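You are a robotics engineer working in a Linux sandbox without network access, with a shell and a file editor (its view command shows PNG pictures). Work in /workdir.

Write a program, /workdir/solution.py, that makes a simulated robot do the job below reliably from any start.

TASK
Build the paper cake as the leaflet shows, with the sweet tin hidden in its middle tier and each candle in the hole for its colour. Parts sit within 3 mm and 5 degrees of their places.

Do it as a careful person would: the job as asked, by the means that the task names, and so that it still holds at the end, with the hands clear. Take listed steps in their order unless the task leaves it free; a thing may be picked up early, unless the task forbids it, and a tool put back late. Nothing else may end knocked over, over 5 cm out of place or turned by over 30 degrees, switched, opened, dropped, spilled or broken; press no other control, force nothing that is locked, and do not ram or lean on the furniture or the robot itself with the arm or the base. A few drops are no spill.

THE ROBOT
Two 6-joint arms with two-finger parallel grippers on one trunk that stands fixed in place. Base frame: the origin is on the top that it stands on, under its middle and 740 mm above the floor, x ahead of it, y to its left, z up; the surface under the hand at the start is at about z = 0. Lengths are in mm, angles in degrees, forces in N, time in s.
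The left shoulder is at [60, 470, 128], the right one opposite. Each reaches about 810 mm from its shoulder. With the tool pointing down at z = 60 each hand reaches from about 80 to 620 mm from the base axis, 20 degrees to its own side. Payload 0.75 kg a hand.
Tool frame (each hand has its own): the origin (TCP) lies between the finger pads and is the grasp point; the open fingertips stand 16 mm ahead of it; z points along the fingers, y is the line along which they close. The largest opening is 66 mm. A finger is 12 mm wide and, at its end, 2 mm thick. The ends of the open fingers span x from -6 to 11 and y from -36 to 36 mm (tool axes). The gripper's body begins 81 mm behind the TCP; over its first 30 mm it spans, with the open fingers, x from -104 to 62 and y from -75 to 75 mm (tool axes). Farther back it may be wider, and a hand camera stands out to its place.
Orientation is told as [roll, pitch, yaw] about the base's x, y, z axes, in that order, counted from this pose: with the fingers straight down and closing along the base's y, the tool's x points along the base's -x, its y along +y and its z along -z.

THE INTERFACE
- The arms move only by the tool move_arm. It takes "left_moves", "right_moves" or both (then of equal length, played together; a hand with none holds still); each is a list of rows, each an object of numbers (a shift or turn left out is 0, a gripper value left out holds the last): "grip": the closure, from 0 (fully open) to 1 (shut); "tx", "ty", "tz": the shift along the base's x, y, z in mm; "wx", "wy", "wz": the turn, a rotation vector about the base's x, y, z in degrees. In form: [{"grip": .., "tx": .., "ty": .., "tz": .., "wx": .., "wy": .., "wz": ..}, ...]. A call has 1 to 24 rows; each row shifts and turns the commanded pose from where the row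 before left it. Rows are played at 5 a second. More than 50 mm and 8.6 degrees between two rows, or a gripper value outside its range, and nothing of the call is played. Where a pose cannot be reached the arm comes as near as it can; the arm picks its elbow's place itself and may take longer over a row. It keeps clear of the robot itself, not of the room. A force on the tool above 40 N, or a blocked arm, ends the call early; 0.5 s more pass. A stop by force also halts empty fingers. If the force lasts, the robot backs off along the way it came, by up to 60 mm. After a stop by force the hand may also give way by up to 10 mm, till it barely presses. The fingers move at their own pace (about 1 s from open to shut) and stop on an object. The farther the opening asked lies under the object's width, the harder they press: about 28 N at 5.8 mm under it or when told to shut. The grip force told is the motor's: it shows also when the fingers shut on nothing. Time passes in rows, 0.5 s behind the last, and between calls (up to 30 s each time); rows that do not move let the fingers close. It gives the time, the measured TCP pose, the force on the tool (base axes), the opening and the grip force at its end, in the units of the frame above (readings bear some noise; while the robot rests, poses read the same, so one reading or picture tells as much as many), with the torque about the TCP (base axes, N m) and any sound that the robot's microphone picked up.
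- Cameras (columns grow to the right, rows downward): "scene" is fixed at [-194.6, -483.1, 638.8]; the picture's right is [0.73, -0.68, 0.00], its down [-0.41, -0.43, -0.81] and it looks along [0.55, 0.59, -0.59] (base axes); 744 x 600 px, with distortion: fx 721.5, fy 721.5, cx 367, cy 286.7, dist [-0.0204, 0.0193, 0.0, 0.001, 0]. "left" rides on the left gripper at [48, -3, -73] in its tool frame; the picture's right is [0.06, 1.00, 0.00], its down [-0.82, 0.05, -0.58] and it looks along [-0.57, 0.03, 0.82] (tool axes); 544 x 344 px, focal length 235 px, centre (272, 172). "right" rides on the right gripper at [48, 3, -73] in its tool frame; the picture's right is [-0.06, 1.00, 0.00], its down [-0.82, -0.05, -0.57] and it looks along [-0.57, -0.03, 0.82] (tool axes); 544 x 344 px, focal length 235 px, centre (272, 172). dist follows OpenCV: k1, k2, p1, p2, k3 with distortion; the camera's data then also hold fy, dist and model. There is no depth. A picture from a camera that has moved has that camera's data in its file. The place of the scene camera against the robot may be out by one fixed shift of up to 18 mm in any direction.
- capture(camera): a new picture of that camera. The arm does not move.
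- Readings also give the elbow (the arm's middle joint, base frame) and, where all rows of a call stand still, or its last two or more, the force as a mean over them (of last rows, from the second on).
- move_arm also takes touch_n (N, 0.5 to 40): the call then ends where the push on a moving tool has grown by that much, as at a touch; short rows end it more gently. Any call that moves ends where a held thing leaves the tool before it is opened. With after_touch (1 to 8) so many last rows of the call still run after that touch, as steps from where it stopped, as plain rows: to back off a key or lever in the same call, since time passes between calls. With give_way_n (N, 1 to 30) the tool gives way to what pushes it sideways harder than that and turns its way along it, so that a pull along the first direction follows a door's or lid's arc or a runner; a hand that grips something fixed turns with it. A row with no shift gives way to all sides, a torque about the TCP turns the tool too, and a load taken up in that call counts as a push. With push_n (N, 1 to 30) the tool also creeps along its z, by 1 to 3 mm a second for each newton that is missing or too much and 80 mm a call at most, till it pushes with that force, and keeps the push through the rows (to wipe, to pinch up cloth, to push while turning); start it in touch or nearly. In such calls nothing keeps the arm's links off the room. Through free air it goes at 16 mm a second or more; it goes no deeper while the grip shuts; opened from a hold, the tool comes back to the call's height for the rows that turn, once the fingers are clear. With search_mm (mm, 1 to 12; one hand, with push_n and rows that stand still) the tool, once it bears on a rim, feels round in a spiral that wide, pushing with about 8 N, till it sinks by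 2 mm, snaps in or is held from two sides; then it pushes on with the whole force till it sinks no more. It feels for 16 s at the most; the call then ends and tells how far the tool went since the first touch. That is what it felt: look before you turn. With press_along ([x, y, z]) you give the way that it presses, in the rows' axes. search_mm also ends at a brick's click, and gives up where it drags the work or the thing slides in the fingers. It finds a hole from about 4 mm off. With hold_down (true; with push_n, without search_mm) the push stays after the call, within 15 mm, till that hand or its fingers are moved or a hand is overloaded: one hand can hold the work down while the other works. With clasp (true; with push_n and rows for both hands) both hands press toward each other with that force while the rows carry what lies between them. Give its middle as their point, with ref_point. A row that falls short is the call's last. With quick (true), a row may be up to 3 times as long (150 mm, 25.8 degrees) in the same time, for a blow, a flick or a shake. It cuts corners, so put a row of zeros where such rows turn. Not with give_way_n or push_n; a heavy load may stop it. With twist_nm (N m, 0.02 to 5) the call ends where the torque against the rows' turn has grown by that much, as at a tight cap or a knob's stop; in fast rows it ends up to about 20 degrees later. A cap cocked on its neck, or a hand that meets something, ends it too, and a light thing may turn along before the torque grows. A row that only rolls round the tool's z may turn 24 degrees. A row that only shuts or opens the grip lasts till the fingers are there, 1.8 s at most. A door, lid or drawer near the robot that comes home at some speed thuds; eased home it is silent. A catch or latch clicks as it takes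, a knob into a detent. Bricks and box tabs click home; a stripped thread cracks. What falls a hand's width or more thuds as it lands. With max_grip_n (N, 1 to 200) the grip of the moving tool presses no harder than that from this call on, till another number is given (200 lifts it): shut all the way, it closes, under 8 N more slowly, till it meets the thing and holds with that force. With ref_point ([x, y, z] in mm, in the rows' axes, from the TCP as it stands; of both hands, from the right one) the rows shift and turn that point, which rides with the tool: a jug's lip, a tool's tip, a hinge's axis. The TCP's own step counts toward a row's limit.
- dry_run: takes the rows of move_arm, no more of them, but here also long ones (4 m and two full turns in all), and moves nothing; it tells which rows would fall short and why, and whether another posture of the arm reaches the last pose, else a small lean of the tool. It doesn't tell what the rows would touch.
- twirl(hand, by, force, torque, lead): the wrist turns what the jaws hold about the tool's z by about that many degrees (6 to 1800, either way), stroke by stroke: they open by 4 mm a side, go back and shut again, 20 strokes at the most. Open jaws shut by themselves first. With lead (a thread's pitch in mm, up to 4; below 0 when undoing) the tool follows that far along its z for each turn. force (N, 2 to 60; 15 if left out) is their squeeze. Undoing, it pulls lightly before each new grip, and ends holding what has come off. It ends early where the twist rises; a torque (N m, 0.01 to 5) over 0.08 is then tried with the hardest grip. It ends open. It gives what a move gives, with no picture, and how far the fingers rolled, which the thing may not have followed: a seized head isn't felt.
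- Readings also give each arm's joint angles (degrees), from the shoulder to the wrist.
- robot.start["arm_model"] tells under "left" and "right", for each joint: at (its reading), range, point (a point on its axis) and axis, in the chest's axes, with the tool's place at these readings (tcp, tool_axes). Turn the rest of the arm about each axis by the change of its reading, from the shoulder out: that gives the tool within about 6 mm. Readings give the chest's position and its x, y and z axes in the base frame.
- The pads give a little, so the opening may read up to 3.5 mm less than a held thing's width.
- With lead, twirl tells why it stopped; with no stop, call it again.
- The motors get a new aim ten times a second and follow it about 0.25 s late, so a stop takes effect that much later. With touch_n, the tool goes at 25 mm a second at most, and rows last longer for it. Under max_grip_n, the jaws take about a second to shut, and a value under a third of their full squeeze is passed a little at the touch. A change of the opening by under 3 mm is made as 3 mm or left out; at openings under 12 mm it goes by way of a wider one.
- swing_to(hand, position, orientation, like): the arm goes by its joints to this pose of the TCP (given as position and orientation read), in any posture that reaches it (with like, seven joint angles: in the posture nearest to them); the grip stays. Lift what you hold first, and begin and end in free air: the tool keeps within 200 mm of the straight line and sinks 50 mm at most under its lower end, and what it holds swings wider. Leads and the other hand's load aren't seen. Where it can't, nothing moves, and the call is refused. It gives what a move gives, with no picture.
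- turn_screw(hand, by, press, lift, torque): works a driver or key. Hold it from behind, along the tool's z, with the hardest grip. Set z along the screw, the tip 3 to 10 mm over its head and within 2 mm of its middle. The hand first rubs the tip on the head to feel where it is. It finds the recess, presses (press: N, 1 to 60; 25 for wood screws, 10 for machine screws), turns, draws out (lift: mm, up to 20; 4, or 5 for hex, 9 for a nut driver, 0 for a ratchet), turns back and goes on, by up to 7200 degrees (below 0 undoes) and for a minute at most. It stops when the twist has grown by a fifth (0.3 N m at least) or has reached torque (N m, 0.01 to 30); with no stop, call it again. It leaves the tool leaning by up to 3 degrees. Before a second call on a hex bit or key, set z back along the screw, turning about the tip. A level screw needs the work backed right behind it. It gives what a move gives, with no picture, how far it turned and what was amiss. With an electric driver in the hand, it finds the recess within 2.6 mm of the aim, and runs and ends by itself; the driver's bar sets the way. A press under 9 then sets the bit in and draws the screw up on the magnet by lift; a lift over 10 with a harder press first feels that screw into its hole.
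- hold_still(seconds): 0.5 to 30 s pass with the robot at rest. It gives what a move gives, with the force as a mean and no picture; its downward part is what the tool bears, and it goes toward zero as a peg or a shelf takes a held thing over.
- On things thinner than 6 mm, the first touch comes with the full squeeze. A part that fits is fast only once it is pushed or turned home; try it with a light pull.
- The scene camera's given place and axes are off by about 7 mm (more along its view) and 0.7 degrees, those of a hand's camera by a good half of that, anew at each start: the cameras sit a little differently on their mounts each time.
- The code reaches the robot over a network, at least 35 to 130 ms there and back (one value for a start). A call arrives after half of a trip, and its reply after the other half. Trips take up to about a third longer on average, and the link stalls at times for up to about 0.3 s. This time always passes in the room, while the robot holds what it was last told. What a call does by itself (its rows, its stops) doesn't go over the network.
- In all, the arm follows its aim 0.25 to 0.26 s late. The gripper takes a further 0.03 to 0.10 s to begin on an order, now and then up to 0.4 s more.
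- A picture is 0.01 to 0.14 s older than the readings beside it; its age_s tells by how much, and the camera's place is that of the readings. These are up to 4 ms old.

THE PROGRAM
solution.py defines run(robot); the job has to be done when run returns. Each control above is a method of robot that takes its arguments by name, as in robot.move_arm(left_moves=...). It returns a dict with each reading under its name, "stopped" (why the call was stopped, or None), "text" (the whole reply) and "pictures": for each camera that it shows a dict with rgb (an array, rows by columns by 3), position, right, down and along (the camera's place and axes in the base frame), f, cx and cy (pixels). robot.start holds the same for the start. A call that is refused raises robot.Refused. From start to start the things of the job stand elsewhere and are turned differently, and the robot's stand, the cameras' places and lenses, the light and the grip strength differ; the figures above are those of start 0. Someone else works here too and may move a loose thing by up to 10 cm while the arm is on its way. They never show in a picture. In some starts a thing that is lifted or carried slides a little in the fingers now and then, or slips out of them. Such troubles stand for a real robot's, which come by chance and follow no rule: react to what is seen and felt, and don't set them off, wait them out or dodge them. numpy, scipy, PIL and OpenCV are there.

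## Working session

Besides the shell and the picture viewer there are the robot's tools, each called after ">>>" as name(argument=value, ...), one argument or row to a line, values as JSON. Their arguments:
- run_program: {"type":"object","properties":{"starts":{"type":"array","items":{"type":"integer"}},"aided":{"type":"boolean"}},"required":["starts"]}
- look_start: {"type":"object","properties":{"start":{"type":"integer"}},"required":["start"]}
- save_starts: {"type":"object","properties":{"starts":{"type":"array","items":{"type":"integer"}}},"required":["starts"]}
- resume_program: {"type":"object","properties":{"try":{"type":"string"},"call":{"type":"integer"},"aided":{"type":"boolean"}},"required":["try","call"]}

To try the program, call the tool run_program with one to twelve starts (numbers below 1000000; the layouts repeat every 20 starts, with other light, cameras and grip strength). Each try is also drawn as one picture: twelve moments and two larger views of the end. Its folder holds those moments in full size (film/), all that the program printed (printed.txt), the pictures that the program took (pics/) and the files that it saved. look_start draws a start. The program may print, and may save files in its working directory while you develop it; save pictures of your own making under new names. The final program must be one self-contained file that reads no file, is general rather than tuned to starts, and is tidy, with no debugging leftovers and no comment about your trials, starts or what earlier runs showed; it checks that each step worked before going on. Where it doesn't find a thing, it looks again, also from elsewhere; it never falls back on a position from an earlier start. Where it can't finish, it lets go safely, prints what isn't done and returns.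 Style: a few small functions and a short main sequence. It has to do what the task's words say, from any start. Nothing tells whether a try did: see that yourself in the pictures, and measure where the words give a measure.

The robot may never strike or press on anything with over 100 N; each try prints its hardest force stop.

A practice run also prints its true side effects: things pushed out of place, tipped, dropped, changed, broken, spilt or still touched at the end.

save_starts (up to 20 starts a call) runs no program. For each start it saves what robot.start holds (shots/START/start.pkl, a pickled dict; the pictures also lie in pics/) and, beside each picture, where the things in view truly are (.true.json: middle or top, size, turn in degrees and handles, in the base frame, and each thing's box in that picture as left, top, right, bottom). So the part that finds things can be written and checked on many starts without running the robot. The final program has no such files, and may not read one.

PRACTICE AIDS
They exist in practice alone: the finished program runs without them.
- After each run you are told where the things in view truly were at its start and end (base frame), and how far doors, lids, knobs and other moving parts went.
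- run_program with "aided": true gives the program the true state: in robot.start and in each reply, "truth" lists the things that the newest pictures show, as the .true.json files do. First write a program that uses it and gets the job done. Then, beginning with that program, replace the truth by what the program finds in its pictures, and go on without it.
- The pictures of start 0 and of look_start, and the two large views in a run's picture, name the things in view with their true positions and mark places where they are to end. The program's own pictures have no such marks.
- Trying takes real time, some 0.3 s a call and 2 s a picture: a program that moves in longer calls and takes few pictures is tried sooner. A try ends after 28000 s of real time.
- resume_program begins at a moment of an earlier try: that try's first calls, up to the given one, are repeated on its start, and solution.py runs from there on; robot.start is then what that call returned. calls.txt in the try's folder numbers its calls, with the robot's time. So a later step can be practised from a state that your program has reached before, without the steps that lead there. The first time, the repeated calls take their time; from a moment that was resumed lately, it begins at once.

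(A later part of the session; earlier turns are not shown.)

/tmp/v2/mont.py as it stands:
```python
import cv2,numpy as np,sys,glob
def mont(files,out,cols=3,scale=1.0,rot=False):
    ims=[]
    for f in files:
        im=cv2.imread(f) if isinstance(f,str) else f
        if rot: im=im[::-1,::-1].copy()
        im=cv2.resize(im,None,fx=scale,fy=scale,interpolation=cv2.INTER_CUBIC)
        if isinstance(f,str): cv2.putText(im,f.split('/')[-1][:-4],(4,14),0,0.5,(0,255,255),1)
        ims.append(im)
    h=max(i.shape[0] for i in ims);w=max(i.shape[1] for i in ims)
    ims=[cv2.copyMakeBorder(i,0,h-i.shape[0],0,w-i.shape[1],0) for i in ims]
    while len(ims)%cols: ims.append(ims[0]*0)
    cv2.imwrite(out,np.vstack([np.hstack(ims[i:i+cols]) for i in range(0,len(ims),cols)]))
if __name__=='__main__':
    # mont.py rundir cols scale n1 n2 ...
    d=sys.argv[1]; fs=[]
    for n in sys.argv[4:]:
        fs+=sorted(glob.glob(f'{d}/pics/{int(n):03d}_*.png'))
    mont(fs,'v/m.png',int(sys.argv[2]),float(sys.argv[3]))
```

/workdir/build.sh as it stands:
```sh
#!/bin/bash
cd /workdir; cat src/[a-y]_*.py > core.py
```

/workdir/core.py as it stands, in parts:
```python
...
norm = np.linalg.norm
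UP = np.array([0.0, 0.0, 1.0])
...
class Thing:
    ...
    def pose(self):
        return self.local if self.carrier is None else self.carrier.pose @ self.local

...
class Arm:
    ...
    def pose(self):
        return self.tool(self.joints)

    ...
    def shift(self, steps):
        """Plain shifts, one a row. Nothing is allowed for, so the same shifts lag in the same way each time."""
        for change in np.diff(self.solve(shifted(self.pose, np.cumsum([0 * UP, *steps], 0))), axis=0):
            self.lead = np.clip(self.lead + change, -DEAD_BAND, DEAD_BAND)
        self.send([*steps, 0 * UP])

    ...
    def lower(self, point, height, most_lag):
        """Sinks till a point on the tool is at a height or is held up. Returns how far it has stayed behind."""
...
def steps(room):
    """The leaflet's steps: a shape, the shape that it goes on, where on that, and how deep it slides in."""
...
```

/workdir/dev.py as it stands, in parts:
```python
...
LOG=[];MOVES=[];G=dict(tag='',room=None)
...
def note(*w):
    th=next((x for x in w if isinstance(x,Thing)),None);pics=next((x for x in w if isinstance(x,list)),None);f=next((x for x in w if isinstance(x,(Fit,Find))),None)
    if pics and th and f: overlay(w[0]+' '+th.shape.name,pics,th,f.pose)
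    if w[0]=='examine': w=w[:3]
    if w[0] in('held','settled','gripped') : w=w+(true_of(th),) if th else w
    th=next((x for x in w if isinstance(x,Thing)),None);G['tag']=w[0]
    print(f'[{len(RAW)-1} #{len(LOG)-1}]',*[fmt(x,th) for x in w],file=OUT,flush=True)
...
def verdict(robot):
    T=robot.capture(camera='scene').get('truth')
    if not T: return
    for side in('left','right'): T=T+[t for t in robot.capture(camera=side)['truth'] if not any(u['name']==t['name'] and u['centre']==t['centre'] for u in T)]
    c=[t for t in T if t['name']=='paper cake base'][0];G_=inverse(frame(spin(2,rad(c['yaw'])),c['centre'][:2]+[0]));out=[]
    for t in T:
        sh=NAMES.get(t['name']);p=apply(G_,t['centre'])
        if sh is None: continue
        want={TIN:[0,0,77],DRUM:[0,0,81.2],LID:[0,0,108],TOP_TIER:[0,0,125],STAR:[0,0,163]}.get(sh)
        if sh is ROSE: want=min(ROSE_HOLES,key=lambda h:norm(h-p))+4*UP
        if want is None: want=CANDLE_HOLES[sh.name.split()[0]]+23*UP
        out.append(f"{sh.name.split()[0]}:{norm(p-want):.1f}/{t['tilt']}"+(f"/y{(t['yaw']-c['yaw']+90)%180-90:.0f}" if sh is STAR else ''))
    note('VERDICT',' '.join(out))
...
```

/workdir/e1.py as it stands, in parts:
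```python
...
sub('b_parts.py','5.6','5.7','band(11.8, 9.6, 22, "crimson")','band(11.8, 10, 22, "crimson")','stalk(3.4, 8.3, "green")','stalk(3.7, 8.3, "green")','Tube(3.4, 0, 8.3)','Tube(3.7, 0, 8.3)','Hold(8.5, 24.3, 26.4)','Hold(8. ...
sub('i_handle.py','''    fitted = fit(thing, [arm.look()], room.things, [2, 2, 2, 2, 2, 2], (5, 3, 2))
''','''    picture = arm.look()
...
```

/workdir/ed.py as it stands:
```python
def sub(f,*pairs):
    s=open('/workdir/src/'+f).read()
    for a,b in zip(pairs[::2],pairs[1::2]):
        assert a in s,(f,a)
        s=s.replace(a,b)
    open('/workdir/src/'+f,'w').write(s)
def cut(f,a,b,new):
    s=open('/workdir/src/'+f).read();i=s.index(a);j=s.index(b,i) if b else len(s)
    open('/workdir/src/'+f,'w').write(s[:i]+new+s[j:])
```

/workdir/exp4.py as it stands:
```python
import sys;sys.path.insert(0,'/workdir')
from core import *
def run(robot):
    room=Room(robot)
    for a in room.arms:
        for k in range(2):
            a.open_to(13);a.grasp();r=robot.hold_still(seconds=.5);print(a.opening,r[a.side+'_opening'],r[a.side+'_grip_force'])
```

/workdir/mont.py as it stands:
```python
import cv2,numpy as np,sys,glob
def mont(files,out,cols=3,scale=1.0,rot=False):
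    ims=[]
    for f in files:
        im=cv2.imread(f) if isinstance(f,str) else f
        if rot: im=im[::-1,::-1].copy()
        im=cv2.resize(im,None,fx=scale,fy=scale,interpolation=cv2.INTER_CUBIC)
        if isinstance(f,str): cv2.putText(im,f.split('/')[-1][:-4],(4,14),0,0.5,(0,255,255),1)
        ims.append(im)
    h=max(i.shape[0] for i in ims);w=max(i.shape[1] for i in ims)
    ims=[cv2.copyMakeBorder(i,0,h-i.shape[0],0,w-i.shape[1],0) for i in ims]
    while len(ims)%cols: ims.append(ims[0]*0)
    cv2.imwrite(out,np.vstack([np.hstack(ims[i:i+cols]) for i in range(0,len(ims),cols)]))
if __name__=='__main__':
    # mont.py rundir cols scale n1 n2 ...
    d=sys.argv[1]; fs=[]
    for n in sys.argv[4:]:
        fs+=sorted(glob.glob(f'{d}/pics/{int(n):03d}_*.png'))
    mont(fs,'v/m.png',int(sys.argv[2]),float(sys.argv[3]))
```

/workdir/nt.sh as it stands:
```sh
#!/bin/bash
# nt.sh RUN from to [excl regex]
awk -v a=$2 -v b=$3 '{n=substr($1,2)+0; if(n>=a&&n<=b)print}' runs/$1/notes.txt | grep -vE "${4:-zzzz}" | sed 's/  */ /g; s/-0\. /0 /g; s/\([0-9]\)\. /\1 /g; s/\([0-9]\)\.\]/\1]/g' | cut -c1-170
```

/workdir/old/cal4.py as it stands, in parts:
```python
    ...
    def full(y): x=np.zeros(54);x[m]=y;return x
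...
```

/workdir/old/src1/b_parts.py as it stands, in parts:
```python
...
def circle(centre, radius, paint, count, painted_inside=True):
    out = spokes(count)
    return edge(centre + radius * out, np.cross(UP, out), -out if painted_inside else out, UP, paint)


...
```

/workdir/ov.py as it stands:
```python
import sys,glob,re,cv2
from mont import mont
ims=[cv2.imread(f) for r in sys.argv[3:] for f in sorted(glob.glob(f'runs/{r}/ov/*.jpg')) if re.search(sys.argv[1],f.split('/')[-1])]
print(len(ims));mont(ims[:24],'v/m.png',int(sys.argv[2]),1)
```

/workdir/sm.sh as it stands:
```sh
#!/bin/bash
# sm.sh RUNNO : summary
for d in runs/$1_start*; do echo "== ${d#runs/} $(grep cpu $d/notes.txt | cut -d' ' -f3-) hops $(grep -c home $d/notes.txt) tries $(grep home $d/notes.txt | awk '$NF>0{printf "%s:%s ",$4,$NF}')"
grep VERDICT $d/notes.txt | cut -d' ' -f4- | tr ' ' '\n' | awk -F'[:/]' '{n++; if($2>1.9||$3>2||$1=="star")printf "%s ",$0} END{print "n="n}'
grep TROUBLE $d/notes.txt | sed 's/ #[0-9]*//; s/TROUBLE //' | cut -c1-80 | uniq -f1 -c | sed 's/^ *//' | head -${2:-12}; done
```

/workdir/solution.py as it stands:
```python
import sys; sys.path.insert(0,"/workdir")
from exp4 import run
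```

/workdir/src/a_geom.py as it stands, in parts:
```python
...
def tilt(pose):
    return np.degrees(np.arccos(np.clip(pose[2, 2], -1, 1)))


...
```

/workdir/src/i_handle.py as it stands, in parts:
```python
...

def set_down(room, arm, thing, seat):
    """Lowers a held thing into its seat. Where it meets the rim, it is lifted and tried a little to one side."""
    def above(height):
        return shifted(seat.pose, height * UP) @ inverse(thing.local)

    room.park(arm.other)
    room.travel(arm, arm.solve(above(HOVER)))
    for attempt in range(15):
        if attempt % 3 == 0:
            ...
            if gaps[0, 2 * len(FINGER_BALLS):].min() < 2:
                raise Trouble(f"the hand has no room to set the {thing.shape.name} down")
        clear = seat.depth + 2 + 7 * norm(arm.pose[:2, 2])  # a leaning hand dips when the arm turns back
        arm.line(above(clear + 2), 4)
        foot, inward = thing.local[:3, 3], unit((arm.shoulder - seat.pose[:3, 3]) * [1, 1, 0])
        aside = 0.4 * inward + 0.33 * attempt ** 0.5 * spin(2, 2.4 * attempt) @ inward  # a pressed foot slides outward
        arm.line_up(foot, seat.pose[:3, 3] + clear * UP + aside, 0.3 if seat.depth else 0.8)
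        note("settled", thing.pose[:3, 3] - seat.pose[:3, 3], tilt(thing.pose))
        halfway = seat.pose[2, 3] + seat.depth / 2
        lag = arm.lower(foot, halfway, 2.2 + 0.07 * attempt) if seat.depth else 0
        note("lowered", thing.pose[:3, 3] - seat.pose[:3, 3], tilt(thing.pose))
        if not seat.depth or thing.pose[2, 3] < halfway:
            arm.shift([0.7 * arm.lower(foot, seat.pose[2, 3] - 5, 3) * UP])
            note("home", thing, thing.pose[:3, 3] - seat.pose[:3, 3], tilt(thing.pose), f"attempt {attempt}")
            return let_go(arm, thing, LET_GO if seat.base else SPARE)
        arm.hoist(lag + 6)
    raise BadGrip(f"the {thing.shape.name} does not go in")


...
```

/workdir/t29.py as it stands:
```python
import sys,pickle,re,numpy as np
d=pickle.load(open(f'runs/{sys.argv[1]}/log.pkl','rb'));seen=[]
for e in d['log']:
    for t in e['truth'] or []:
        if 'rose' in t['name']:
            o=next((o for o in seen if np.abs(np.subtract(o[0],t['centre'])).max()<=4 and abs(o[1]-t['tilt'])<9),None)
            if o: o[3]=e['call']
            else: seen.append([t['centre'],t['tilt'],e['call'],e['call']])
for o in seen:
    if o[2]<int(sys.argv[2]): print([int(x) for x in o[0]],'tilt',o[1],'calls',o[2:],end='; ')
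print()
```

>>> run_program(
  starts=[4],
  aided=true,
)

```text
start 4: the program ran to its end; ended at 16 s after 16 calls; force stops 0; side effects: none; picture: runs/025_start4/film.png
truly, at the start (base frame, mm): paper cake base middle [304.0, 50.0, 34.0], turned 175.0 degrees; middle tier drum middle [433.0, 252.0, 29.0], turned -87.0 degrees; sweet tin middle [411.0, 374.0, 17.0], turned -141.0 degrees; tier lid middle [299.0, 245.0, 20.0], turned -87.0 degrees; top tier middle [330.0, 364.0, 27.0], turned 133.0 degrees; star topper middle [450.0, -296.0, 45.0], turned -90.0 degrees; red paper candle middle [450.0, -188.0, 46.0], turned -90.0 degrees; orange paper candle middle [365.0, -242.0, 46.0], turned -90.0 degrees; yellow paper candle middle [365.0, -134.0, 46.0], turned -90.0 degrees; green paper candle middle [450.0, -242.0, 46.0], turned -90.0 degrees; blue paper candle middle [365.0, -296.0, 46.0], turned -90.0 degrees; purple paper candle middle [450.0, -134.0, 46.0], turned -90.0 degrees; pink paper candle middle [365.0, -188.0, 46.0], turned -90.0 degrees; paper rose middle [298.0, -351.0, 13.0], turned -176.0 degrees; paper rose middle [191.0, -193.0, 12.0], turned -178.0 degrees; paper rose middle [193.0, -132.0, 12.0], turned -101.0 degrees
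truly, at the end (base frame, mm): paper cake base middle [304.0, 50.0, 34.0], turned 175.0 degrees; middle tier drum middle [433.0, 252.0, 29.0], turned -87.0 degrees; sweet tin middle [411.0, 374.0, 17.0], turned -141.0 degrees; tier lid middle [299.0, 245.0, 20.0], turned -87.0 degrees; top tier middle [330.0, 364.0, 27.0], turned 133.0 degrees; star topper middle [450.0, -296.0, 45.0], turned -90.0 degrees; red paper candle middle [450.0, -188.0, 46.0], turned -90.0 degrees; orange paper candle middle [365.0, -242.0, 46.0], turned -90.0 degrees; yellow paper candle middle [365.0, -134.0, 46.0], turned -90.0 degrees; green paper candle middle [450.0, -242.0, 46.0], turned -90.0 degrees; blue paper candle middle [365.0, -296.0, 46.0], turned -90.0 degrees; purple paper candle middle [450.0, -134.0, 46.0], turned -90.0 degrees; pink paper candle middle [365.0, -188.0, 46.0], turned -90.0 degrees; paper rose middle [298.0, -351.0, 13.0], turned -176.0 degrees; paper rose middle [191.0, -193.0, 12.0], turned -178.0 degrees; paper rose middle [193.0, -132.0, 12.0], turned -101.0 degrees
0.0 0.0 2.4
0.0 0.0 3.9
0.0 0.0 5.6
0.0 0.0 4.2
```

```bash
cd /workdir && printf 'import sys; sys.path.insert(0,"/workdir")\nfrom dev import run\n' > solution.py; cat mode.json
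```

```text
{}
```

>>> run_program(
  starts=[4,11,12,13,14,15],
  aided=true,
)

```text
start 4: the program ran to its end; ended at 3273 s after 1418 calls; force stops 0; side effects: none; picture: runs/026_start4/film.png
truly, at the start (base frame, mm): paper cake base middle [304.0, 50.0, 34.0], turned 175.0 degrees; middle tier drum middle [433.0, 252.0, 29.0], turned -87.0 degrees; sweet tin middle [411.0, 374.0, 17.0], turned -141.0 degrees; tier lid middle [299.0, 245.0, 20.0], turned -87.0 degrees; top tier middle [330.0, 364.0, 27.0], turned 133.0 degrees; star topper middle [450.0, -296.0, 45.0], turned -90.0 degrees; red paper candle middle [450.0, -188.0, 46.0], turned -90.0 degrees; orange paper candle middle [365.0, -242.0, 46.0], turned -90.0 degrees; yellow paper candle middle [365.0, -134.0, 46.0], turned -90.0 degrees; green paper candle middle [450.0, -242.0, 46.0], turned -90.0 degrees; blue paper candle middle [365.0, -296.0, 46.0], turned -90.0 degrees; purple paper candle middle [450.0, -134.0, 46.0], turned -90.0 degrees; pink paper candle middle [365.0, -188.0, 46.0], turned -90.0 degrees; paper rose middle [298.0, -351.0, 13.0], turned -176.0 degrees; paper rose middle [191.0, -193.0, 12.0], turned -178.0 degrees; paper rose middle [193.0, -132.0, 12.0], turned -101.0 degrees
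truly, at the end (base frame, mm): paper cake base middle [306.0, 48.0, 34.0], turned 175.0 degrees; middle tier drum middle [306.0, 48.0, 81.0], turned -45.0 degrees; tier lid middle [305.0, 48.0, 107.0], turned 150.0 degrees; top tier middle [305.0, 48.0, 124.0], turned 176.0 degrees; star topper middle [305.0, 48.0, 163.0], turned 175.0 degrees; red paper candle middle [366.0, 76.0, 83.0], turned -141.0 degrees; orange paper candle middle [370.0, 31.0, 83.0], turned -157.0 degrees; yellow paper candle middle [344.0, -6.0, 83.0], turned -153.0 degrees; green paper candle middle [301.0, -17.0, 83.0], turned -134.0 degrees; blue paper candle middle [260.0, 2.0, 83.0], turned 14.0 degrees; purple paper candle middle [241.0, 43.0, 83.0], turned 106.0 degrees; pink paper candle middle [253.0, 86.0, 83.0], turned 68.0 degrees; paper rose middle [392.0, 121.0, 17.0], turned 73.0 degrees; paper rose middle [220.0, -25.0, 17.0], turned -160.0 degrees; paper rose middle [379.0, -39.0, 17.0], turned -111.0 degrees; paper rose middle [234.0, 134.0, 17.0], turned 156.0 degrees
the rose had moved

start 11: the program ran to its end; ended at 3212 s after 1391 calls; force stops 0; side effects: none; picture: runs/026_start11/film.png
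truly, at the start (base frame, mm): paper cake base middle [375.0, 48.0, 34.0], turned -93.0 degrees; middle tier drum middle [420.0, 247.0, 29.0], turned -87.0 degrees; sweet tin middle [395.0, 342.0, 17.0], turned 170.0 degrees; tier lid middle [286.0, 240.0, 20.0], turned -87.0 degrees; top tier middle [307.0, 357.0, 27.0], turned -2.0 degrees; star topper middle [450.0, -296.0, 45.0], turned -90.0 degrees; red paper candle middle [450.0, -188.0, 46.0], turned -90.0 degrees; orange paper candle middle [365.0, -242.0, 46.0], turned -90.0 degrees; yellow paper candle middle [365.0, -134.0, 46.0], turned -90.0 degrees; green paper candle middle [450.0, -242.0, 46.0], turned -90.0 degrees; blue paper candle middle [365.0, -296.0, 46.0], turned -90.0 degrees; purple paper candle middle [450.0, -134.0, 46.0], turned -90.0 degrees; pink paper candle middle [365.0, -188.0, 46.0], turned -90.0 degrees; paper rose middle [253.0, -166.0, 19.0], turned -164.0 degrees; paper rose middle [190.0, -203.0, 12.0], turned -99.0 degrees; paper rose middle [283.0, -322.0, 22.0], turned 123.0 degrees
truly, at the end (base frame, mm): paper cake base middle [377.0, 48.0, 34.0], turned -93.0 degrees; middle tier drum middle [377.0, 47.0, 81.0], turned -46.0 degrees; tier lid middle [376.0, 47.0, 107.0], turned 153.0 degrees; top tier middle [377.0, 47.0, 124.0], turned -110.0 degrees; star topper middle [377.0, 48.0, 163.0], turned -93.0 degrees; red paper candle middle [347.0, 106.0, 83.0], turned 44.0 degrees; orange paper candle middle [392.0, 112.0, 83.0], turned 46.0 degrees; yellow paper candle middle [430.0, 87.0, 83.0], turned -164.0 degrees; green paper candle middle [443.0, 44.0, 83.0], turned -79.0 degrees; blue paper candle middle [425.0, 3.0, 83.0], turned -14.0 degrees; purple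 paper candle middle [385.0, -18.0, 83.0], turned -1.0 degrees; pink paper candle middle [341.0, -7.0, 83.0], turned -77.0 degrees; paper rose middle [301.0, 132.0, 17.0], turned 149.0 degrees; paper rose middle [461.0, 123.0, 17.0], turned -153.0 degrees; paper rose middle [292.0, -28.0, 17.0], turned -120.0 degrees; tier tray middle [350.0, 295.0, 8.0], turned -87.0 degrees
cannot see how the rose lies in the hand
the rose had moved

start 12: the program ran to its end; ended at 3381 s after 1469 calls; force stops 0; side effects: none; picture: runs/026_start12/film.png
truly, at the start (base frame, mm): paper cake base middle [377.0, 43.0, 34.0], turned -171.0 degrees; middle tier drum middle [431.0, 262.0, 29.0], turned 22.0 degrees; sweet tin middle [442.0, 366.0, 17.0], turned -101.0 degrees; tier lid middle [286.0, 278.0, 20.0], turned -101.0 degrees; top tier middle [310.0, 393.0, 27.0], turned -101.0 degrees; star topper middle [450.0, -296.0, 45.0], turned -90.0 degrees; red paper candle middle [450.0, -188.0, 46.0], turned -90.0 degrees; orange paper candle middle [365.0, -242.0, 46.0], turned -90.0 degrees; yellow paper candle middle [365.0, -134.0, 46.0], turned -90.0 degrees; green paper candle middle [450.0, -242.0, 46.0], turned -90.0 degrees; blue paper candle middle [365.0, -296.0, 46.0], turned -90.0 degrees; purple paper candle middle [450.0, -134.0, 46.0], turned -90.0 degrees; pink paper candle middle [365.0, -188.0, 46.0], turned -90.0 degrees; paper rose middle [211.0, -196.0, 12.0], turned -93.0 degrees; paper rose middle [254.0, -235.0, 19.0], turned 102.0 degrees; paper rose middle [339.0, -126.0, 20.0], turned -73.0 degrees
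truly, at the end (base frame, mm): paper cake base middle [378.0, 44.0, 34.0], turned -171.0 degrees; middle tier drum middle [377.0, 44.0, 81.0], turned 143.0 degrees; tier lid middle [377.0, 44.0, 107.0], turned -108.0 degrees; top tier middle [377.0, 43.0, 124.0], turned -2.0 degrees; star topper middle [377.0, 43.0, 163.0], turned -172.0 degrees; red paper candle middle [429.0, 84.0, 83.0], turned -115.0 degrees; orange paper candle middle [444.0, 42.0, 83.0], turned 13.0 degrees; yellow paper candle middle [427.0, 0.0, 83.0], turned 10.0 degrees; green paper candle middle [387.0, -21.0, 83.0], turned -45.0 degrees; blue paper candle middle [343.0, -13.0, 83.0], turned -28.0 degrees; purple paper candle middle [315.0, 23.0, 83.0], turned 153.0 degrees; pink paper candle middle [316.0, 67.0, 83.0], turned -49.0 degrees; paper rose middle [310.0, -47.0, 17.0], turned 110.0 degrees; paper rose middle [287.0, 111.0, 17.0], turned 102.0 degrees; paper rose middle [445.0, 134.0, 17.0], turned -43.0 degrees; paper rose middle [468.0, -24.0, 17.0], turned -7.0 degrees

start 13: the program ran to its end; ended at 3678 s after 1606 calls; force stops 0; side effects: none; picture: runs/026_start13/film.png
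truly, at the start (base frame, mm): paper cake base middle [380.0, 45.0, 34.0], turned -90.0 degrees; middle tier drum middle [421.0, 240.0, 29.0], turned -95.0 degrees; sweet tin middle [431.0, 373.0, 17.0], turned 79.0 degrees; tier lid middle [287.0, 250.0, 20.0], turned -95.0 degrees; top tier middle [319.0, 383.0, 27.0], turned 176.0 degrees; star topper middle [450.0, -296.0, 45.0], turned -90.0 degrees; red paper candle middle [450.0, -188.0, 46.0], turned -90.0 degrees; orange paper candle middle [365.0, -242.0, 46.0], turned -90.0 degrees; yellow paper candle middle [365.0, -134.0, 46.0], turned -90.0 degrees; green paper candle middle [450.0, -242.0, 46.0], turned -90.0 degrees; blue paper candle middle [365.0, -296.0, 46.0], turned -90.0 degrees; purple paper candle middle [450.0, -134.0, 46.0], turned -90.0 degrees; pink paper candle middle [365.0, -188.0, 46.0], turned -90.0 degrees; paper rose middle [297.0, -322.0, 22.0], turned -158.0 degrees; paper rose middle [267.0, -79.0, 13.0], turned -1.0 degrees; paper rose middle [254.0, -177.0, 19.0], turned 83.0 degrees
truly, at the end (base frame, mm): paper cake base middle [380.0, 45.0, 34.0], turned -90.0 degrees; middle tier drum middle [380.0, 45.0, 81.0], turned 70.0 degrees; tier lid middle [379.0, 45.0, 107.0], turned 1.0 degrees; top tier middle [379.0, 46.0, 124.0], turned 91.0 degrees; star topper middle [380.0, 46.0, 163.0], turned -90.0 degrees; red paper candle middle [347.0, 102.0, 83.0], turned 117.0 degrees; orange paper candle middle [392.0, 109.0, 83.0], turned -5.0 degrees; yellow paper candle middle [431.0, 87.0, 83.0], turned -163.0 degrees; green paper candle middle [446.0, 44.0, 83.0], turned -95.0 degrees; blue paper candle middle [430.0, 2.0, 83.0], turned -110.0 degrees; purple paper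 candle middle [391.0, -20.0, 83.0], turned -124.0 degrees; pink paper candle middle [346.0, -12.0, 83.0], turned -131.0 degrees; paper rose middle [299.0, -34.0, 17.0], turned 30.0 degrees; paper rose middle [301.0, 125.0, 17.0], turned -67.0 degrees; paper rose middle [460.0, 124.0, 17.0], turned 69.0 degrees; tier tray middle [357.0, 297.0, 8.0], turned -95.0 degrees
the rose had moved

start 14: the program ran to its end; ended at 2951 s after 1281 calls; force stops 0; side effects: none; picture: runs/026_start14/film.png
truly, at the start (base frame, mm): paper cake base middle [357.0, 48.0, 34.0], turned 173.0 degrees; middle tier drum middle [433.0, 253.0, 29.0], turned -90.0 degrees; sweet tin middle [416.0, 355.0, 17.0], turned -123.0 degrees; tier lid middle [299.0, 253.0, 20.0], turned -90.0 degrees; top tier middle [300.0, 370.0, 27.0], turned -90.0 degrees; star topper middle [458.0, -306.0, 45.0], turned -88.0 degrees; red paper candle middle [454.0, -198.0, 46.0], turned -88.0 degrees; orange paper candle middle [371.0, -254.0, 46.0], turned -88.0 degrees; yellow paper candle middle [368.0, -146.0, 46.0], turned -88.0 degrees; green paper candle middle [456.0, -252.0, 46.0], turned -88.0 degrees; blue paper candle middle [373.0, -308.0, 46.0], turned -88.0 degrees; purple paper candle middle [453.0, -144.0, 46.0], turned -88.0 degrees; pink paper candle middle [369.0, -200.0, 46.0], turned -88.0 degrees; paper rose middle [265.0, -123.0, 22.0], turned 5.0 degrees; paper rose middle [222.0, -180.0, 12.0], turned 107.0 degrees; paper rose middle [202.0, -86.0, 12.0], turned 93.0 degrees
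truly, at the end (base frame, mm): paper cake base middle [357.0, 47.0, 34.0], turned 173.0 degrees; middle tier drum middle [357.0, 46.0, 81.0], turned 143.0 degrees; tier lid middle [357.0, 46.0, 107.0], turned -110.0 degrees; top tier middle [357.0, 45.0, 124.0], turned -140.0 degrees; star topper middle [357.0, 45.0, 163.0], turned 173.0 degrees; red paper candle middle [418.0, 72.0, 83.0], turned 137.0 degrees; orange paper candle middle [420.0, 27.0, 83.0], turned 39.0 degrees; yellow paper candle middle [392.0, -9.0, 83.0], turned 48.0 degrees; green paper candle middle [348.0, -19.0, 83.0], turned 34.0 degrees; blue paper candle middle [308.0, 2.0, 83.0], turned -61.0 degrees; purple paper candle middle [291.0, 43.0, 83.0], turned -128.0 degrees; pink paper candle middle [304.0, 87.0, 83.0], turned -64.0 degrees; paper rose middle [288.0, 136.0, 17.0], turned 37.0 degrees; paper rose middle [426.0, -43.0, 17.0], turned 71.0 degrees; paper rose middle [267.0, -22.0, 17.0], turned 48.0 degrees; tier tray middle [365.0, 305.0, 8.0], turned -90.0 degrees

start 15: the program ran to its end; ended at 3130 s after 1350 calls; force stops 0; side effects: none; picture: runs/026_start15/film.png
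truly, at the start (base frame, mm): paper cake base middle [395.0, 52.0, 34.0], turned -91.0 degrees; middle tier drum middle [444.0, 270.0, 29.0], turned 100.0 degrees; sweet tin middle [420.0, 393.0, 17.0], turned 51.0 degrees; tier lid middle [299.0, 253.0, 20.0], turned -90.0 degrees; top tier middle [300.0, 370.0, 27.0], turned -90.0 degrees; star topper middle [450.0, -315.0, 45.0], turned -93.0 degrees; red paper candle middle [457.0, -207.0, 46.0], turned -93.0 degrees; orange paper candle middle [368.0, -256.0, 46.0], turned -93.0 degrees; yellow paper candle middle [375.0, -148.0, 46.0], turned -93.0 degrees; green paper candle middle [453.0, -261.0, 46.0], turned -93.0 degrees; blue paper candle middle [365.0, -310.0, 46.0], turned -93.0 degrees; purple paper candle middle [460.0, -153.0, 46.0], turned -93.0 degrees; pink paper candle middle [372.0, -202.0, 46.0], turned -93.0 degrees; paper rose middle [192.0, -114.0, 12.0], turned -157.0 degrees; paper rose middle [256.0, -75.0, 13.0], turned -1.0 degrees; paper rose middle [184.0, -176.0, 12.0], turned -20.0 degrees
truly, at the end (base frame, mm): paper cake base middle [396.0, 51.0, 34.0], turned -90.0 degrees; middle tier drum middle [396.0, 52.0, 81.0], turned 67.0 degrees; tier lid middle [396.0, 52.0, 107.0], turned -32.0 degrees; top tier middle [396.0, 52.0, 124.0], turned -149.0 degrees; star topper middle [397.0, 52.0, 163.0], turned -91.0 degrees; red paper candle middle [363.0, 108.0, 83.0], turned 102.0 degrees; orange paper candle middle [407.0, 116.0, 83.0], turned 32.0 degrees; yellow paper candle middle [447.0, 93.0, 83.0], turned -160.0 degrees; green paper candle middle [462.0, 51.0, 83.0], turned -99.0 degrees; purple paper candle middle [407.0, -13.0, 83.0], turned -47.0 degrees; pink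 paper candle middle [362.0, -5.0, 83.0], turned -165.0 degrees; paper rose middle [317.0, 132.0, 17.0], turned -92.0 degrees; paper rose middle [315.0, -28.0, 17.0], turned -146.0 degrees; paper rose middle [476.0, 131.0, 17.0], turned 39.0 degrees; tier tray middle [365.0, 305.0, 8.0], turned -90.0 degrees; candle tray middle [368.0, -228.0, 11.0], turned -93.0 degrees
the hand has no room to set the rose down
```

```bash
cd /workdir; ./sm.sh 026
```

```text
== 026_start11 cpu 84.8 hops 20 tries green:3 pink:2 rose:2 rose:4 rose:5 
star:0.0/0/y0 n=14
1 [977] cannot see how the rose lies in the hand
1 [1077] the rose had moved
== 026_start12 cpu 83.8 hops 21 tries red:2 orange:3 blue:2 rose:1 rose:7 rose:4 
star:1.4/0/y-1 rose:2.4/0 n=15
== 026_start13 cpu 95.1 hops 23 tries star:3 star:1 orange:2 yellow:1 green:2 blue:6 purple:1 pink:3 rose:1 rose:2 
star:1.0/0/y0 n=14
1 [1368] the rose had moved
== 026_start14 cpu 75.5 hops 19 tries red:2 orange:2 yellow:1 blue:3 purple:3 rose:2 
top:2.2/0 star:2.0/0/y0 n=15
== 026_start15 cpu 83.5 hops 20 tries drum:1 yellow:3 green:7 blue:3 purple:1 rose:1 rose:1 
star:1.4/0/y-1 n=13
1 [1031] the hand has no room to set the rose down
== 026_start4 cpu 92.3 hops 23 tries orange:3 purple:1 
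star:1.0/0/y0 n=15
1 [1287] the rose had moved
```

```bash
cd /workdir && cat > t35.py <<'E'
# pecks in the arm's radial/tangential frame: contact position (settled + wander), success
import sys,re,numpy as np,collections
num=lambda s:np.array(re.findall(r'-?\d+\.?\d*',s),float)
R=collections.defaultdict(list)
for run in sys.argv[1:]:
    L=open(f'runs/{run}/notes.txt').read().split('\n');first=None
    for i,l in enumerate(L):
        w=l.split('] ',1)[-1]
        if w.startswith('plan'):
            side='left' if ' left ' in w else 'right';kind='rose' if 'rose' in w else 'candle' if 'candle' in w else 'star' if 'star' in w else None
            to=num(w.split(' to[')[1])[:3];lean=num(w.split('lean')[1])[0]
            if to[2]<2: kind=None
            out=to[:2]-[60,470 if side=='left' else -470];rr=np.hypot(*out);out/=rr;B=np.array([out,[-out[1],out[0]]]);k=0
        elif w.startswith('settled'): s=num(w)[:3];steps=[]
        elif w.startswith('lower '):
            steps.append(num(w))
        elif w.startswith('lowered') and kind:
            t=num(w)[:3];depth={'rose':8.3,'candle':15,'star':18}[kind];ok=t[2]<depth/2
            p=s.copy();c=p
            for st in steps:
                q=p+st[2:5]
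                if q[2]>depth+.3: p=q;c=p
                else: break
            R[kind,side].append((*(B@s[:2]),*(B@c[:2]),ok,t[2]-depth,k,rr,*(B@t[:2])));k+=1
import cv2
ims=[]
for key in sorted(R):
    a=np.array(R[key]);ok=a[:,4]>0;f=a[:,6]==0
    print(key,len(a),'ok',ok.mean().round(2),'first ok',ok[f].mean().round(2),'ok mean',a[ok,2:4].mean(0).round(2),'fail mean',a[~ok,2:4].mean(0).round(2),'in-hole pos',a[ok,8:].mean(0).round(2),a[ok,8:].std(0).round(2),'wander',(a[:,2:4]-a[:,:2]).mean(0).round(2),(a[:,2:4]-a[:,:2]).std(0).round(2),'fail z',np.percentile(a[~ok,5],[0,25,50,75,100]).round(1) if (~ok).any() else '')
    if key[0]=='star': continue
    im=np.full((300,300,3),255,np.uint8)
    for r in(1,2): cv2.circle(im,(150,150),60*r,(200,200,200))
    for r in a: cv2.circle(im,(int(150+60*r[2]),int(150-60*r[3])),4,(0,160,0) if r[4] else (0,0,255) if r[5]>-1.5 else (255,0,0),-1 if r[6]==0 else 1)
    cv2.putText(im,' '.join(key),(3,14),0,.5,0);ims.append(im)
cv2.imwrite('v/m.png',np.hstack(ims))
E
python3 t35.py $(ls runs | grep -E '^026_')
```

```text
('candle', 'left') 25 ok 0.52 first ok 0.6 ok mean [-0.31  0.19] fail mean [-0.33  0.01] in-hole pos [-0.33  0.29] [0.36 0.37] wander [0.15 0.07] [0.53 0.26] fail z [-7.5 -5.7 -2.5 -1.2  1.7]
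('candle', 'right') 73 ok 0.37 first ok 0.37 ok mean [-0.32 -0.27] fail mean [-0.18  0.01] in-hole pos [-0.24 -0.31] [0.43 0.52] wander [ 0.1  -0.21] [0.52 0.41] fail z [-7.4 -2.  -0.8  1.2  7.2]
('rose', 'left') 24 ok 0.54 first ok 0.54 ok mean [-0.14  0.16] fail mean [-0.2  -0.06] in-hole pos [0.19 0.26] [0.56 0.56] wander [0.07 0.08] [0.37 0.19] fail z [-3.2 -1.4 -1.2 -0.4 -0.3]
('rose', 'right') 38 ok 0.39 first ok 0.53 ok mean [-0.28  0.02] fail mean [-0.25 -0.32] in-hole pos [0.1  0.27] [0.53 0.52] wander [ 0.05 -0.08] [0.55 0.25] fail z [-3.2 -1.4 -1.  -0.2  4.7]
('star', 'left') 5 ok 0.8 first ok 0.75 ok mean [-0.12  0.42] fail mean [-0.8 -0.9] in-hole pos [0.19 0.35] [0.37 0.35] wander [0. 0.] [0. 0.] fail z [0.2 0.2 0.2 0.2 0.2]
('star', 'right') 9 ok 0.67 first ok 0.83 ok mean [-0.5  -0.14] fail mean [0.95 0.36] in-hole pos [-0.89 -0.43] [0.44 0.37] wander [ 0.48 -0.05] [0.62 0.14] fail z [4.1 4.6 5.1 5.2 5.4]
```

View /workdir/v/m.png

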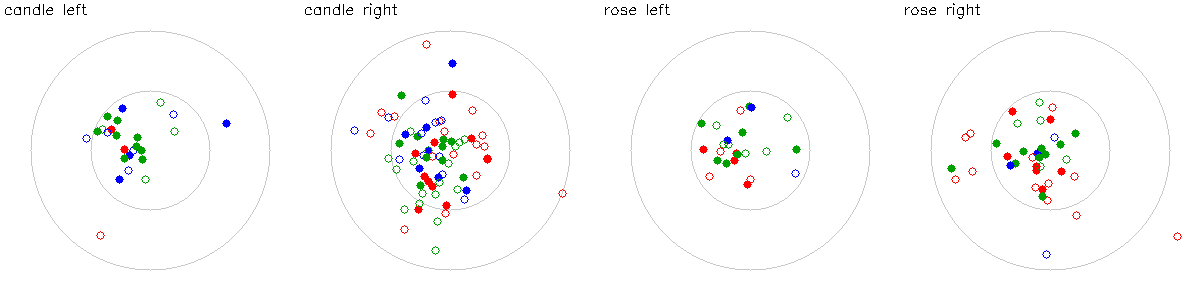

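```bash
cd /workdir && cat > t36.py <<'E'
import sys,re,numpy as np,collections
num=lambda s:np.array(re.findall(r'-?\d+\.?\d*',s),float)
n=0
for run in sys.argv[1:]:
    L=open(f'runs/{run}/notes.txt').read().split('\n')
    for i,l in enumerate(L):
        w=l.split('] ',1)[-1]
        if w.startswith('plan'):
            side='L' if ' left ' in w else 'R';kind='rose' if 'rose' in w else 'candle' if 'candle' in w else 'star' if 'star' in w else None
            to=num(w.split(' to[')[1])[:3];lean=num(w.split('lean')[1])[0]
            if to[2]<2: kind=None
        elif w.startswith('settled'): s=num(w);steps=[]
        elif w.startswith('lower '): steps.append(num(w))
        elif w.startswith('lowered') and kind:
            t=num(w);depth={'rose':8.3,'candle':15,'star':18}[kind];ok=t[2]<depth/2
            if not ok and abs(t[2]-depth+.5)>1.9:
                z=s[2]-depth+np.cumsum([st[4] for st in steps])
                print(kind[0],side,f'{lean:.0f} t{s[3]:.1f} z{s[2]-depth:.1f}:',' '.join(f'{a:.1f}({st[1]:.1f})' for a,st in zip(z,steps)))
E
python3 t36.py $(ls runs | grep -E '^026_')
```

```text
c R 62 t0.2 z8.8: 6.4(2.0) 4.4(2.4)
c R 62 t0.4 z9.0: 7.2(2.7)
r R -16 t0.9 z4.2: 2.0(2.4)
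r R -16 t0.6 z2.1: -1.0(1.9) -3.2(2.8)
c L -25 t0.4 z5.6: 1.9(0.7) -3.6(0.0) -5.7(2.3)
c L -25 t0.7 z6.4: 1.0(0.0) -5.2(0.0) -7.6(0.5)
c R -61 t0.4 z8.7: 6.1(1.8) 4.0(2.3)
c R -61 t1.0 z8.0: 4.6(1.3) 3.7(3.8)
c R -27 t0.4 z7.3: 2.3(0.0) -1.4(0.7) -4.6(1.2) -6.7(2.3)
r R 43 t1.1 z6.0: 4.6(3.0)
r R 43 t1.8 z6.3: 4.7(3.3)
s R -27 t0.7 z6.0: 4.1(2.5)
s R -27 t0.4 z10.3: 5.6(0.0) 5.4(4.3)
s R -27 t0.5 z5.5: 5.2(4.3)
c L -25 t0.8 z5.7: -0.6(0.0) -2.7(2.4)
c L 32 t0.5 z3.8: 1.7(2.3)
c R -33 t0.2 z7.9: 4.7(1.2) 2.7(2.4)
c R -33 t0.2 z5.9: 0.9(0.0) -1.6(2.2) -4.9(1.4) -5.6(3.9)
c R -33 t1.3 z11.0: 5.0(0.0) -0.3(0.0) -2.7(2.4)
c L -24 t0.3 z4.2: -2.4(0.0) -5.8(1.0) -6.0(3.0)
c L -24 t0.7 z7.1: 2.1(0.0) -2.2(0.2) -4.1(2.6)
c R 44 t0.5 z7.3: 3.1(0.2) 0.3(1.6) -2.2(1.9) -4.9(1.7) -6.7(2.6)
c R -26 t1.2 z5.5: 3.3(2.2)
c R -21 t0.6 z5.6: 1.0(0.0) -2.1(1.4) -2.7(3.9)
c R 58 t0.5 z7.7: 5.4(2.1) 3.6(2.6)
c R 58 t0.6 z6.4: 4.0(2.1) 3.2(3.7)
c R 58 t0.4 z7.8: 6.0(2.9)
c R 58 t0.5 z8.2: 5.4(2.0) 2.5(2.0) 2.0(4.3)
c R 58 t0.2 z7.6: 5.5(2.8)
c R 58 t0.7 z7.8: 4.2(1.6) -0.6(0.5) -5.3(0.6) -6.6(2.0) -7.4(2.7)
c R -32 t1.6 z6.7: 3.6(1.3) -0.8(0.0) -3.2(2.0) -5.0(2.6)
c R -32 t0.2 z4.8: 1.7(1.4) -1.1(1.7) -2.6(3.1)
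r L -33 t0.3 z6.3: 1.8(0.0) -1.4(1.2) -3.2(2.6)
c L 34 t0.1 z5.2: 0.6(0.0) -2.9(0.9) -6.9(0.4) -7.6(1.2)
c R -33 t1.0 z7.1: 3.5(0.9) -0.8(0.2) -3.2(2.1) -5.4(2.3)
c R -33 t0.8 z5.3: 1.2(0.6) -3.5(0.0) -6.3(1.7) -6.6(3.1)
```

```bash
cd /workdir && python3 - <<'E'
from ed import *
cut('i_handle.py','        halfway = seat.pose[2, 3] + seat.depth / 2','            note("home"','''        lag = sink(arm, foot, seat)
        note("lowered", thing.pose[:3, 3] - seat.pose[:3, 3], tilt(thing.pose))
        if not seat.depth or thing.pose[2, 3] < seat.pose[2, 3] + seat.depth / 2:
            arm.shift([0.7 * lag * UP])
''')
sub('i_handle.py','def set_down(','''def sink(arm, foot, seat):
    """Lowers a foot as far as it goes, pressing only lightly at the rim and the bottom. Returns the arm's lag."""
    for height, most_lag in ((seat.depth + 1.5, 5.5), (seat.depth - 2.3, 2.6), (2, 5.5), (-5, 3)):
        lag = arm.lower(foot, seat.pose[2, 3] + height, most_lag)
        if lag >= most_lag:
            break
    return lag


def set_down(''')
s=open('dev.py').read()
s=s.replace("    c=[t for t in T if t['name']=='paper cake base']","    for e in LOG[::-1][:8]: T=T+[t for t in e['truth'] or [] if not any(u['name']==t['name'] and norm(np.subtract(u['centre'],t['centre']))<9 for u in T)]\n    c=[t for t in T if t['name']=='paper cake base']")
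open('dev.py','w').write(s)
E
./build.sh; X="miss|lower|down|settled|cake|in place"; ./nt.sh 026_start11 950 1110 "$X" | cut -c1-120;  python3 t29.py 026_start11 1100 | cut -c1-200 | tail -12
```

```text
[956 #188] examine rose c0.76 s0.53 t5.2 mid[189.3 79 10.5] moved[ 1.5 0.6 -0.4]
[956 #188] plan rose left lean-21 z28 to[304 135 4] t0 [ 3.5 1 -9999 0.2 0.5 0.9]
[959 #189] confirm rose s0.61 n11 d[ 0.3 -0.2 0 -0.3 0.1 1.6] tip[-0.21 0.16 1.61]
[966 #189] gripped rose 26.6 [-0.1 0.2 0 -0.1 0.7 -0.5] 
[977 #192] held rose s0.09 n15 d[ 0.1 6.3 0 -2.6 -1.4 1.6] tip[ 1.6 1.05 -2.08] #190:[-0.3 0.2 -0.6] #191:[ 0.5 0.1 -0.1
[977 #192] TROUBLE cannot see how the rose lies in the hand
[994 #195] examine rose c0.75 s0.59 t1.6 mid[134.7 61.9 10.1] moved[-1 -2 -1.4]
[994 #195] plan rose left lean22 z29 to[305 135 4] t0 [ 3.7 1 -9999 0.2 0.3 1.2]
[997 #196] confirm rose s0.58 n29 d[-2.5 -3.8 -0.1 0.3 -0.3 0.3] tip[ 1.03 -0.75 0.38]
[1004 #196] gripped rose 25.5 [0 -0.2 -0.1 -0.4 0.3 0 ] 
[1014 #199] held rose s0.30 n48 d[-0.9 3.9 0.3 -0.1 0.3 -1.9] tip[-2.24 1.53 1.72] #197:[0 0.1 -0.4] #198:[ 0.1 -0.2 -0.
[1042 #199] home rose [0.8 -0.3 0.3] 0.4 attempt 2
[1055 #202] examine rose c0.74 s0.50 t6.6 mid[305.7 135.3 15.3] moved[0.3 1.1 0.3]
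[1067 #205] examine rose c-0.36 s0.00 t6.4 mid[ 195.3 -201.8 10.3] moved[0 0 0]
[1077 #209] TROUBLE the rose had moved
[1085 #212] examine rose c0.77 s0.58 t177.1 mid[ 134.2 -175.4 13.8] moved[-0.6 0.5 -0.3]
[1085 #212] plan rose right lean141 z5 to[199 6 13] t90 [7.6 7 1 0.4 0.4 1 ]
[1089 #213] confirm rose s0.85 n28 d[-2.2 -0.3 -0.1 0.4 0.3 -0.2] tip[ 0.38 0.72 -0.18]
[1096 #213] gripped rose 25.5 [-0.3 -0.3 0 0.6 0.2 -1 ] 
[1105 #216] held rose s0.51 n70 d[ 0.9 -2.9 0.7 0.8 0.6 -1.6] tip[-0.72 -1.44 0.13] #214:[-0.5 -0.6 -0.3] #215:[ 0.1 -1.
[253, -166, 19] tilt 40 calls [4, 925]; [190, -203, 12] tilt 0 calls [4, 1055]; [283, -322, 22] tilt 8 calls [4, 1222]; [183, 74, 28] tilt 4 calls [937, 940]; [184, 77, 12] tilt 0 calls [951, 959]; [2
```

```bash
cd /workdir && ls runs/026_start11/ov | grep -E '^(095|097|099|101)' | tr '\n' ' '; python3 ov.py '^(0956|0977|1014)' 9 026_start11
```

```text
0956_examine_rose_0.jpg 0956_examine_rose_1.jpg 0956_examine_rose_2.jpg 0977_held_rose_0.jpg 0977_held_rose_1.jpg 0977_held_rose_2.jpg 0994_examine_rose_0.jpg 0994_examine_rose_1.jpg 0994_examine_rose_2.jpg 1014_held_rose_0.jpg 1014_held_rose_1.jpg 1014_held_rose_2.jpg 9
```

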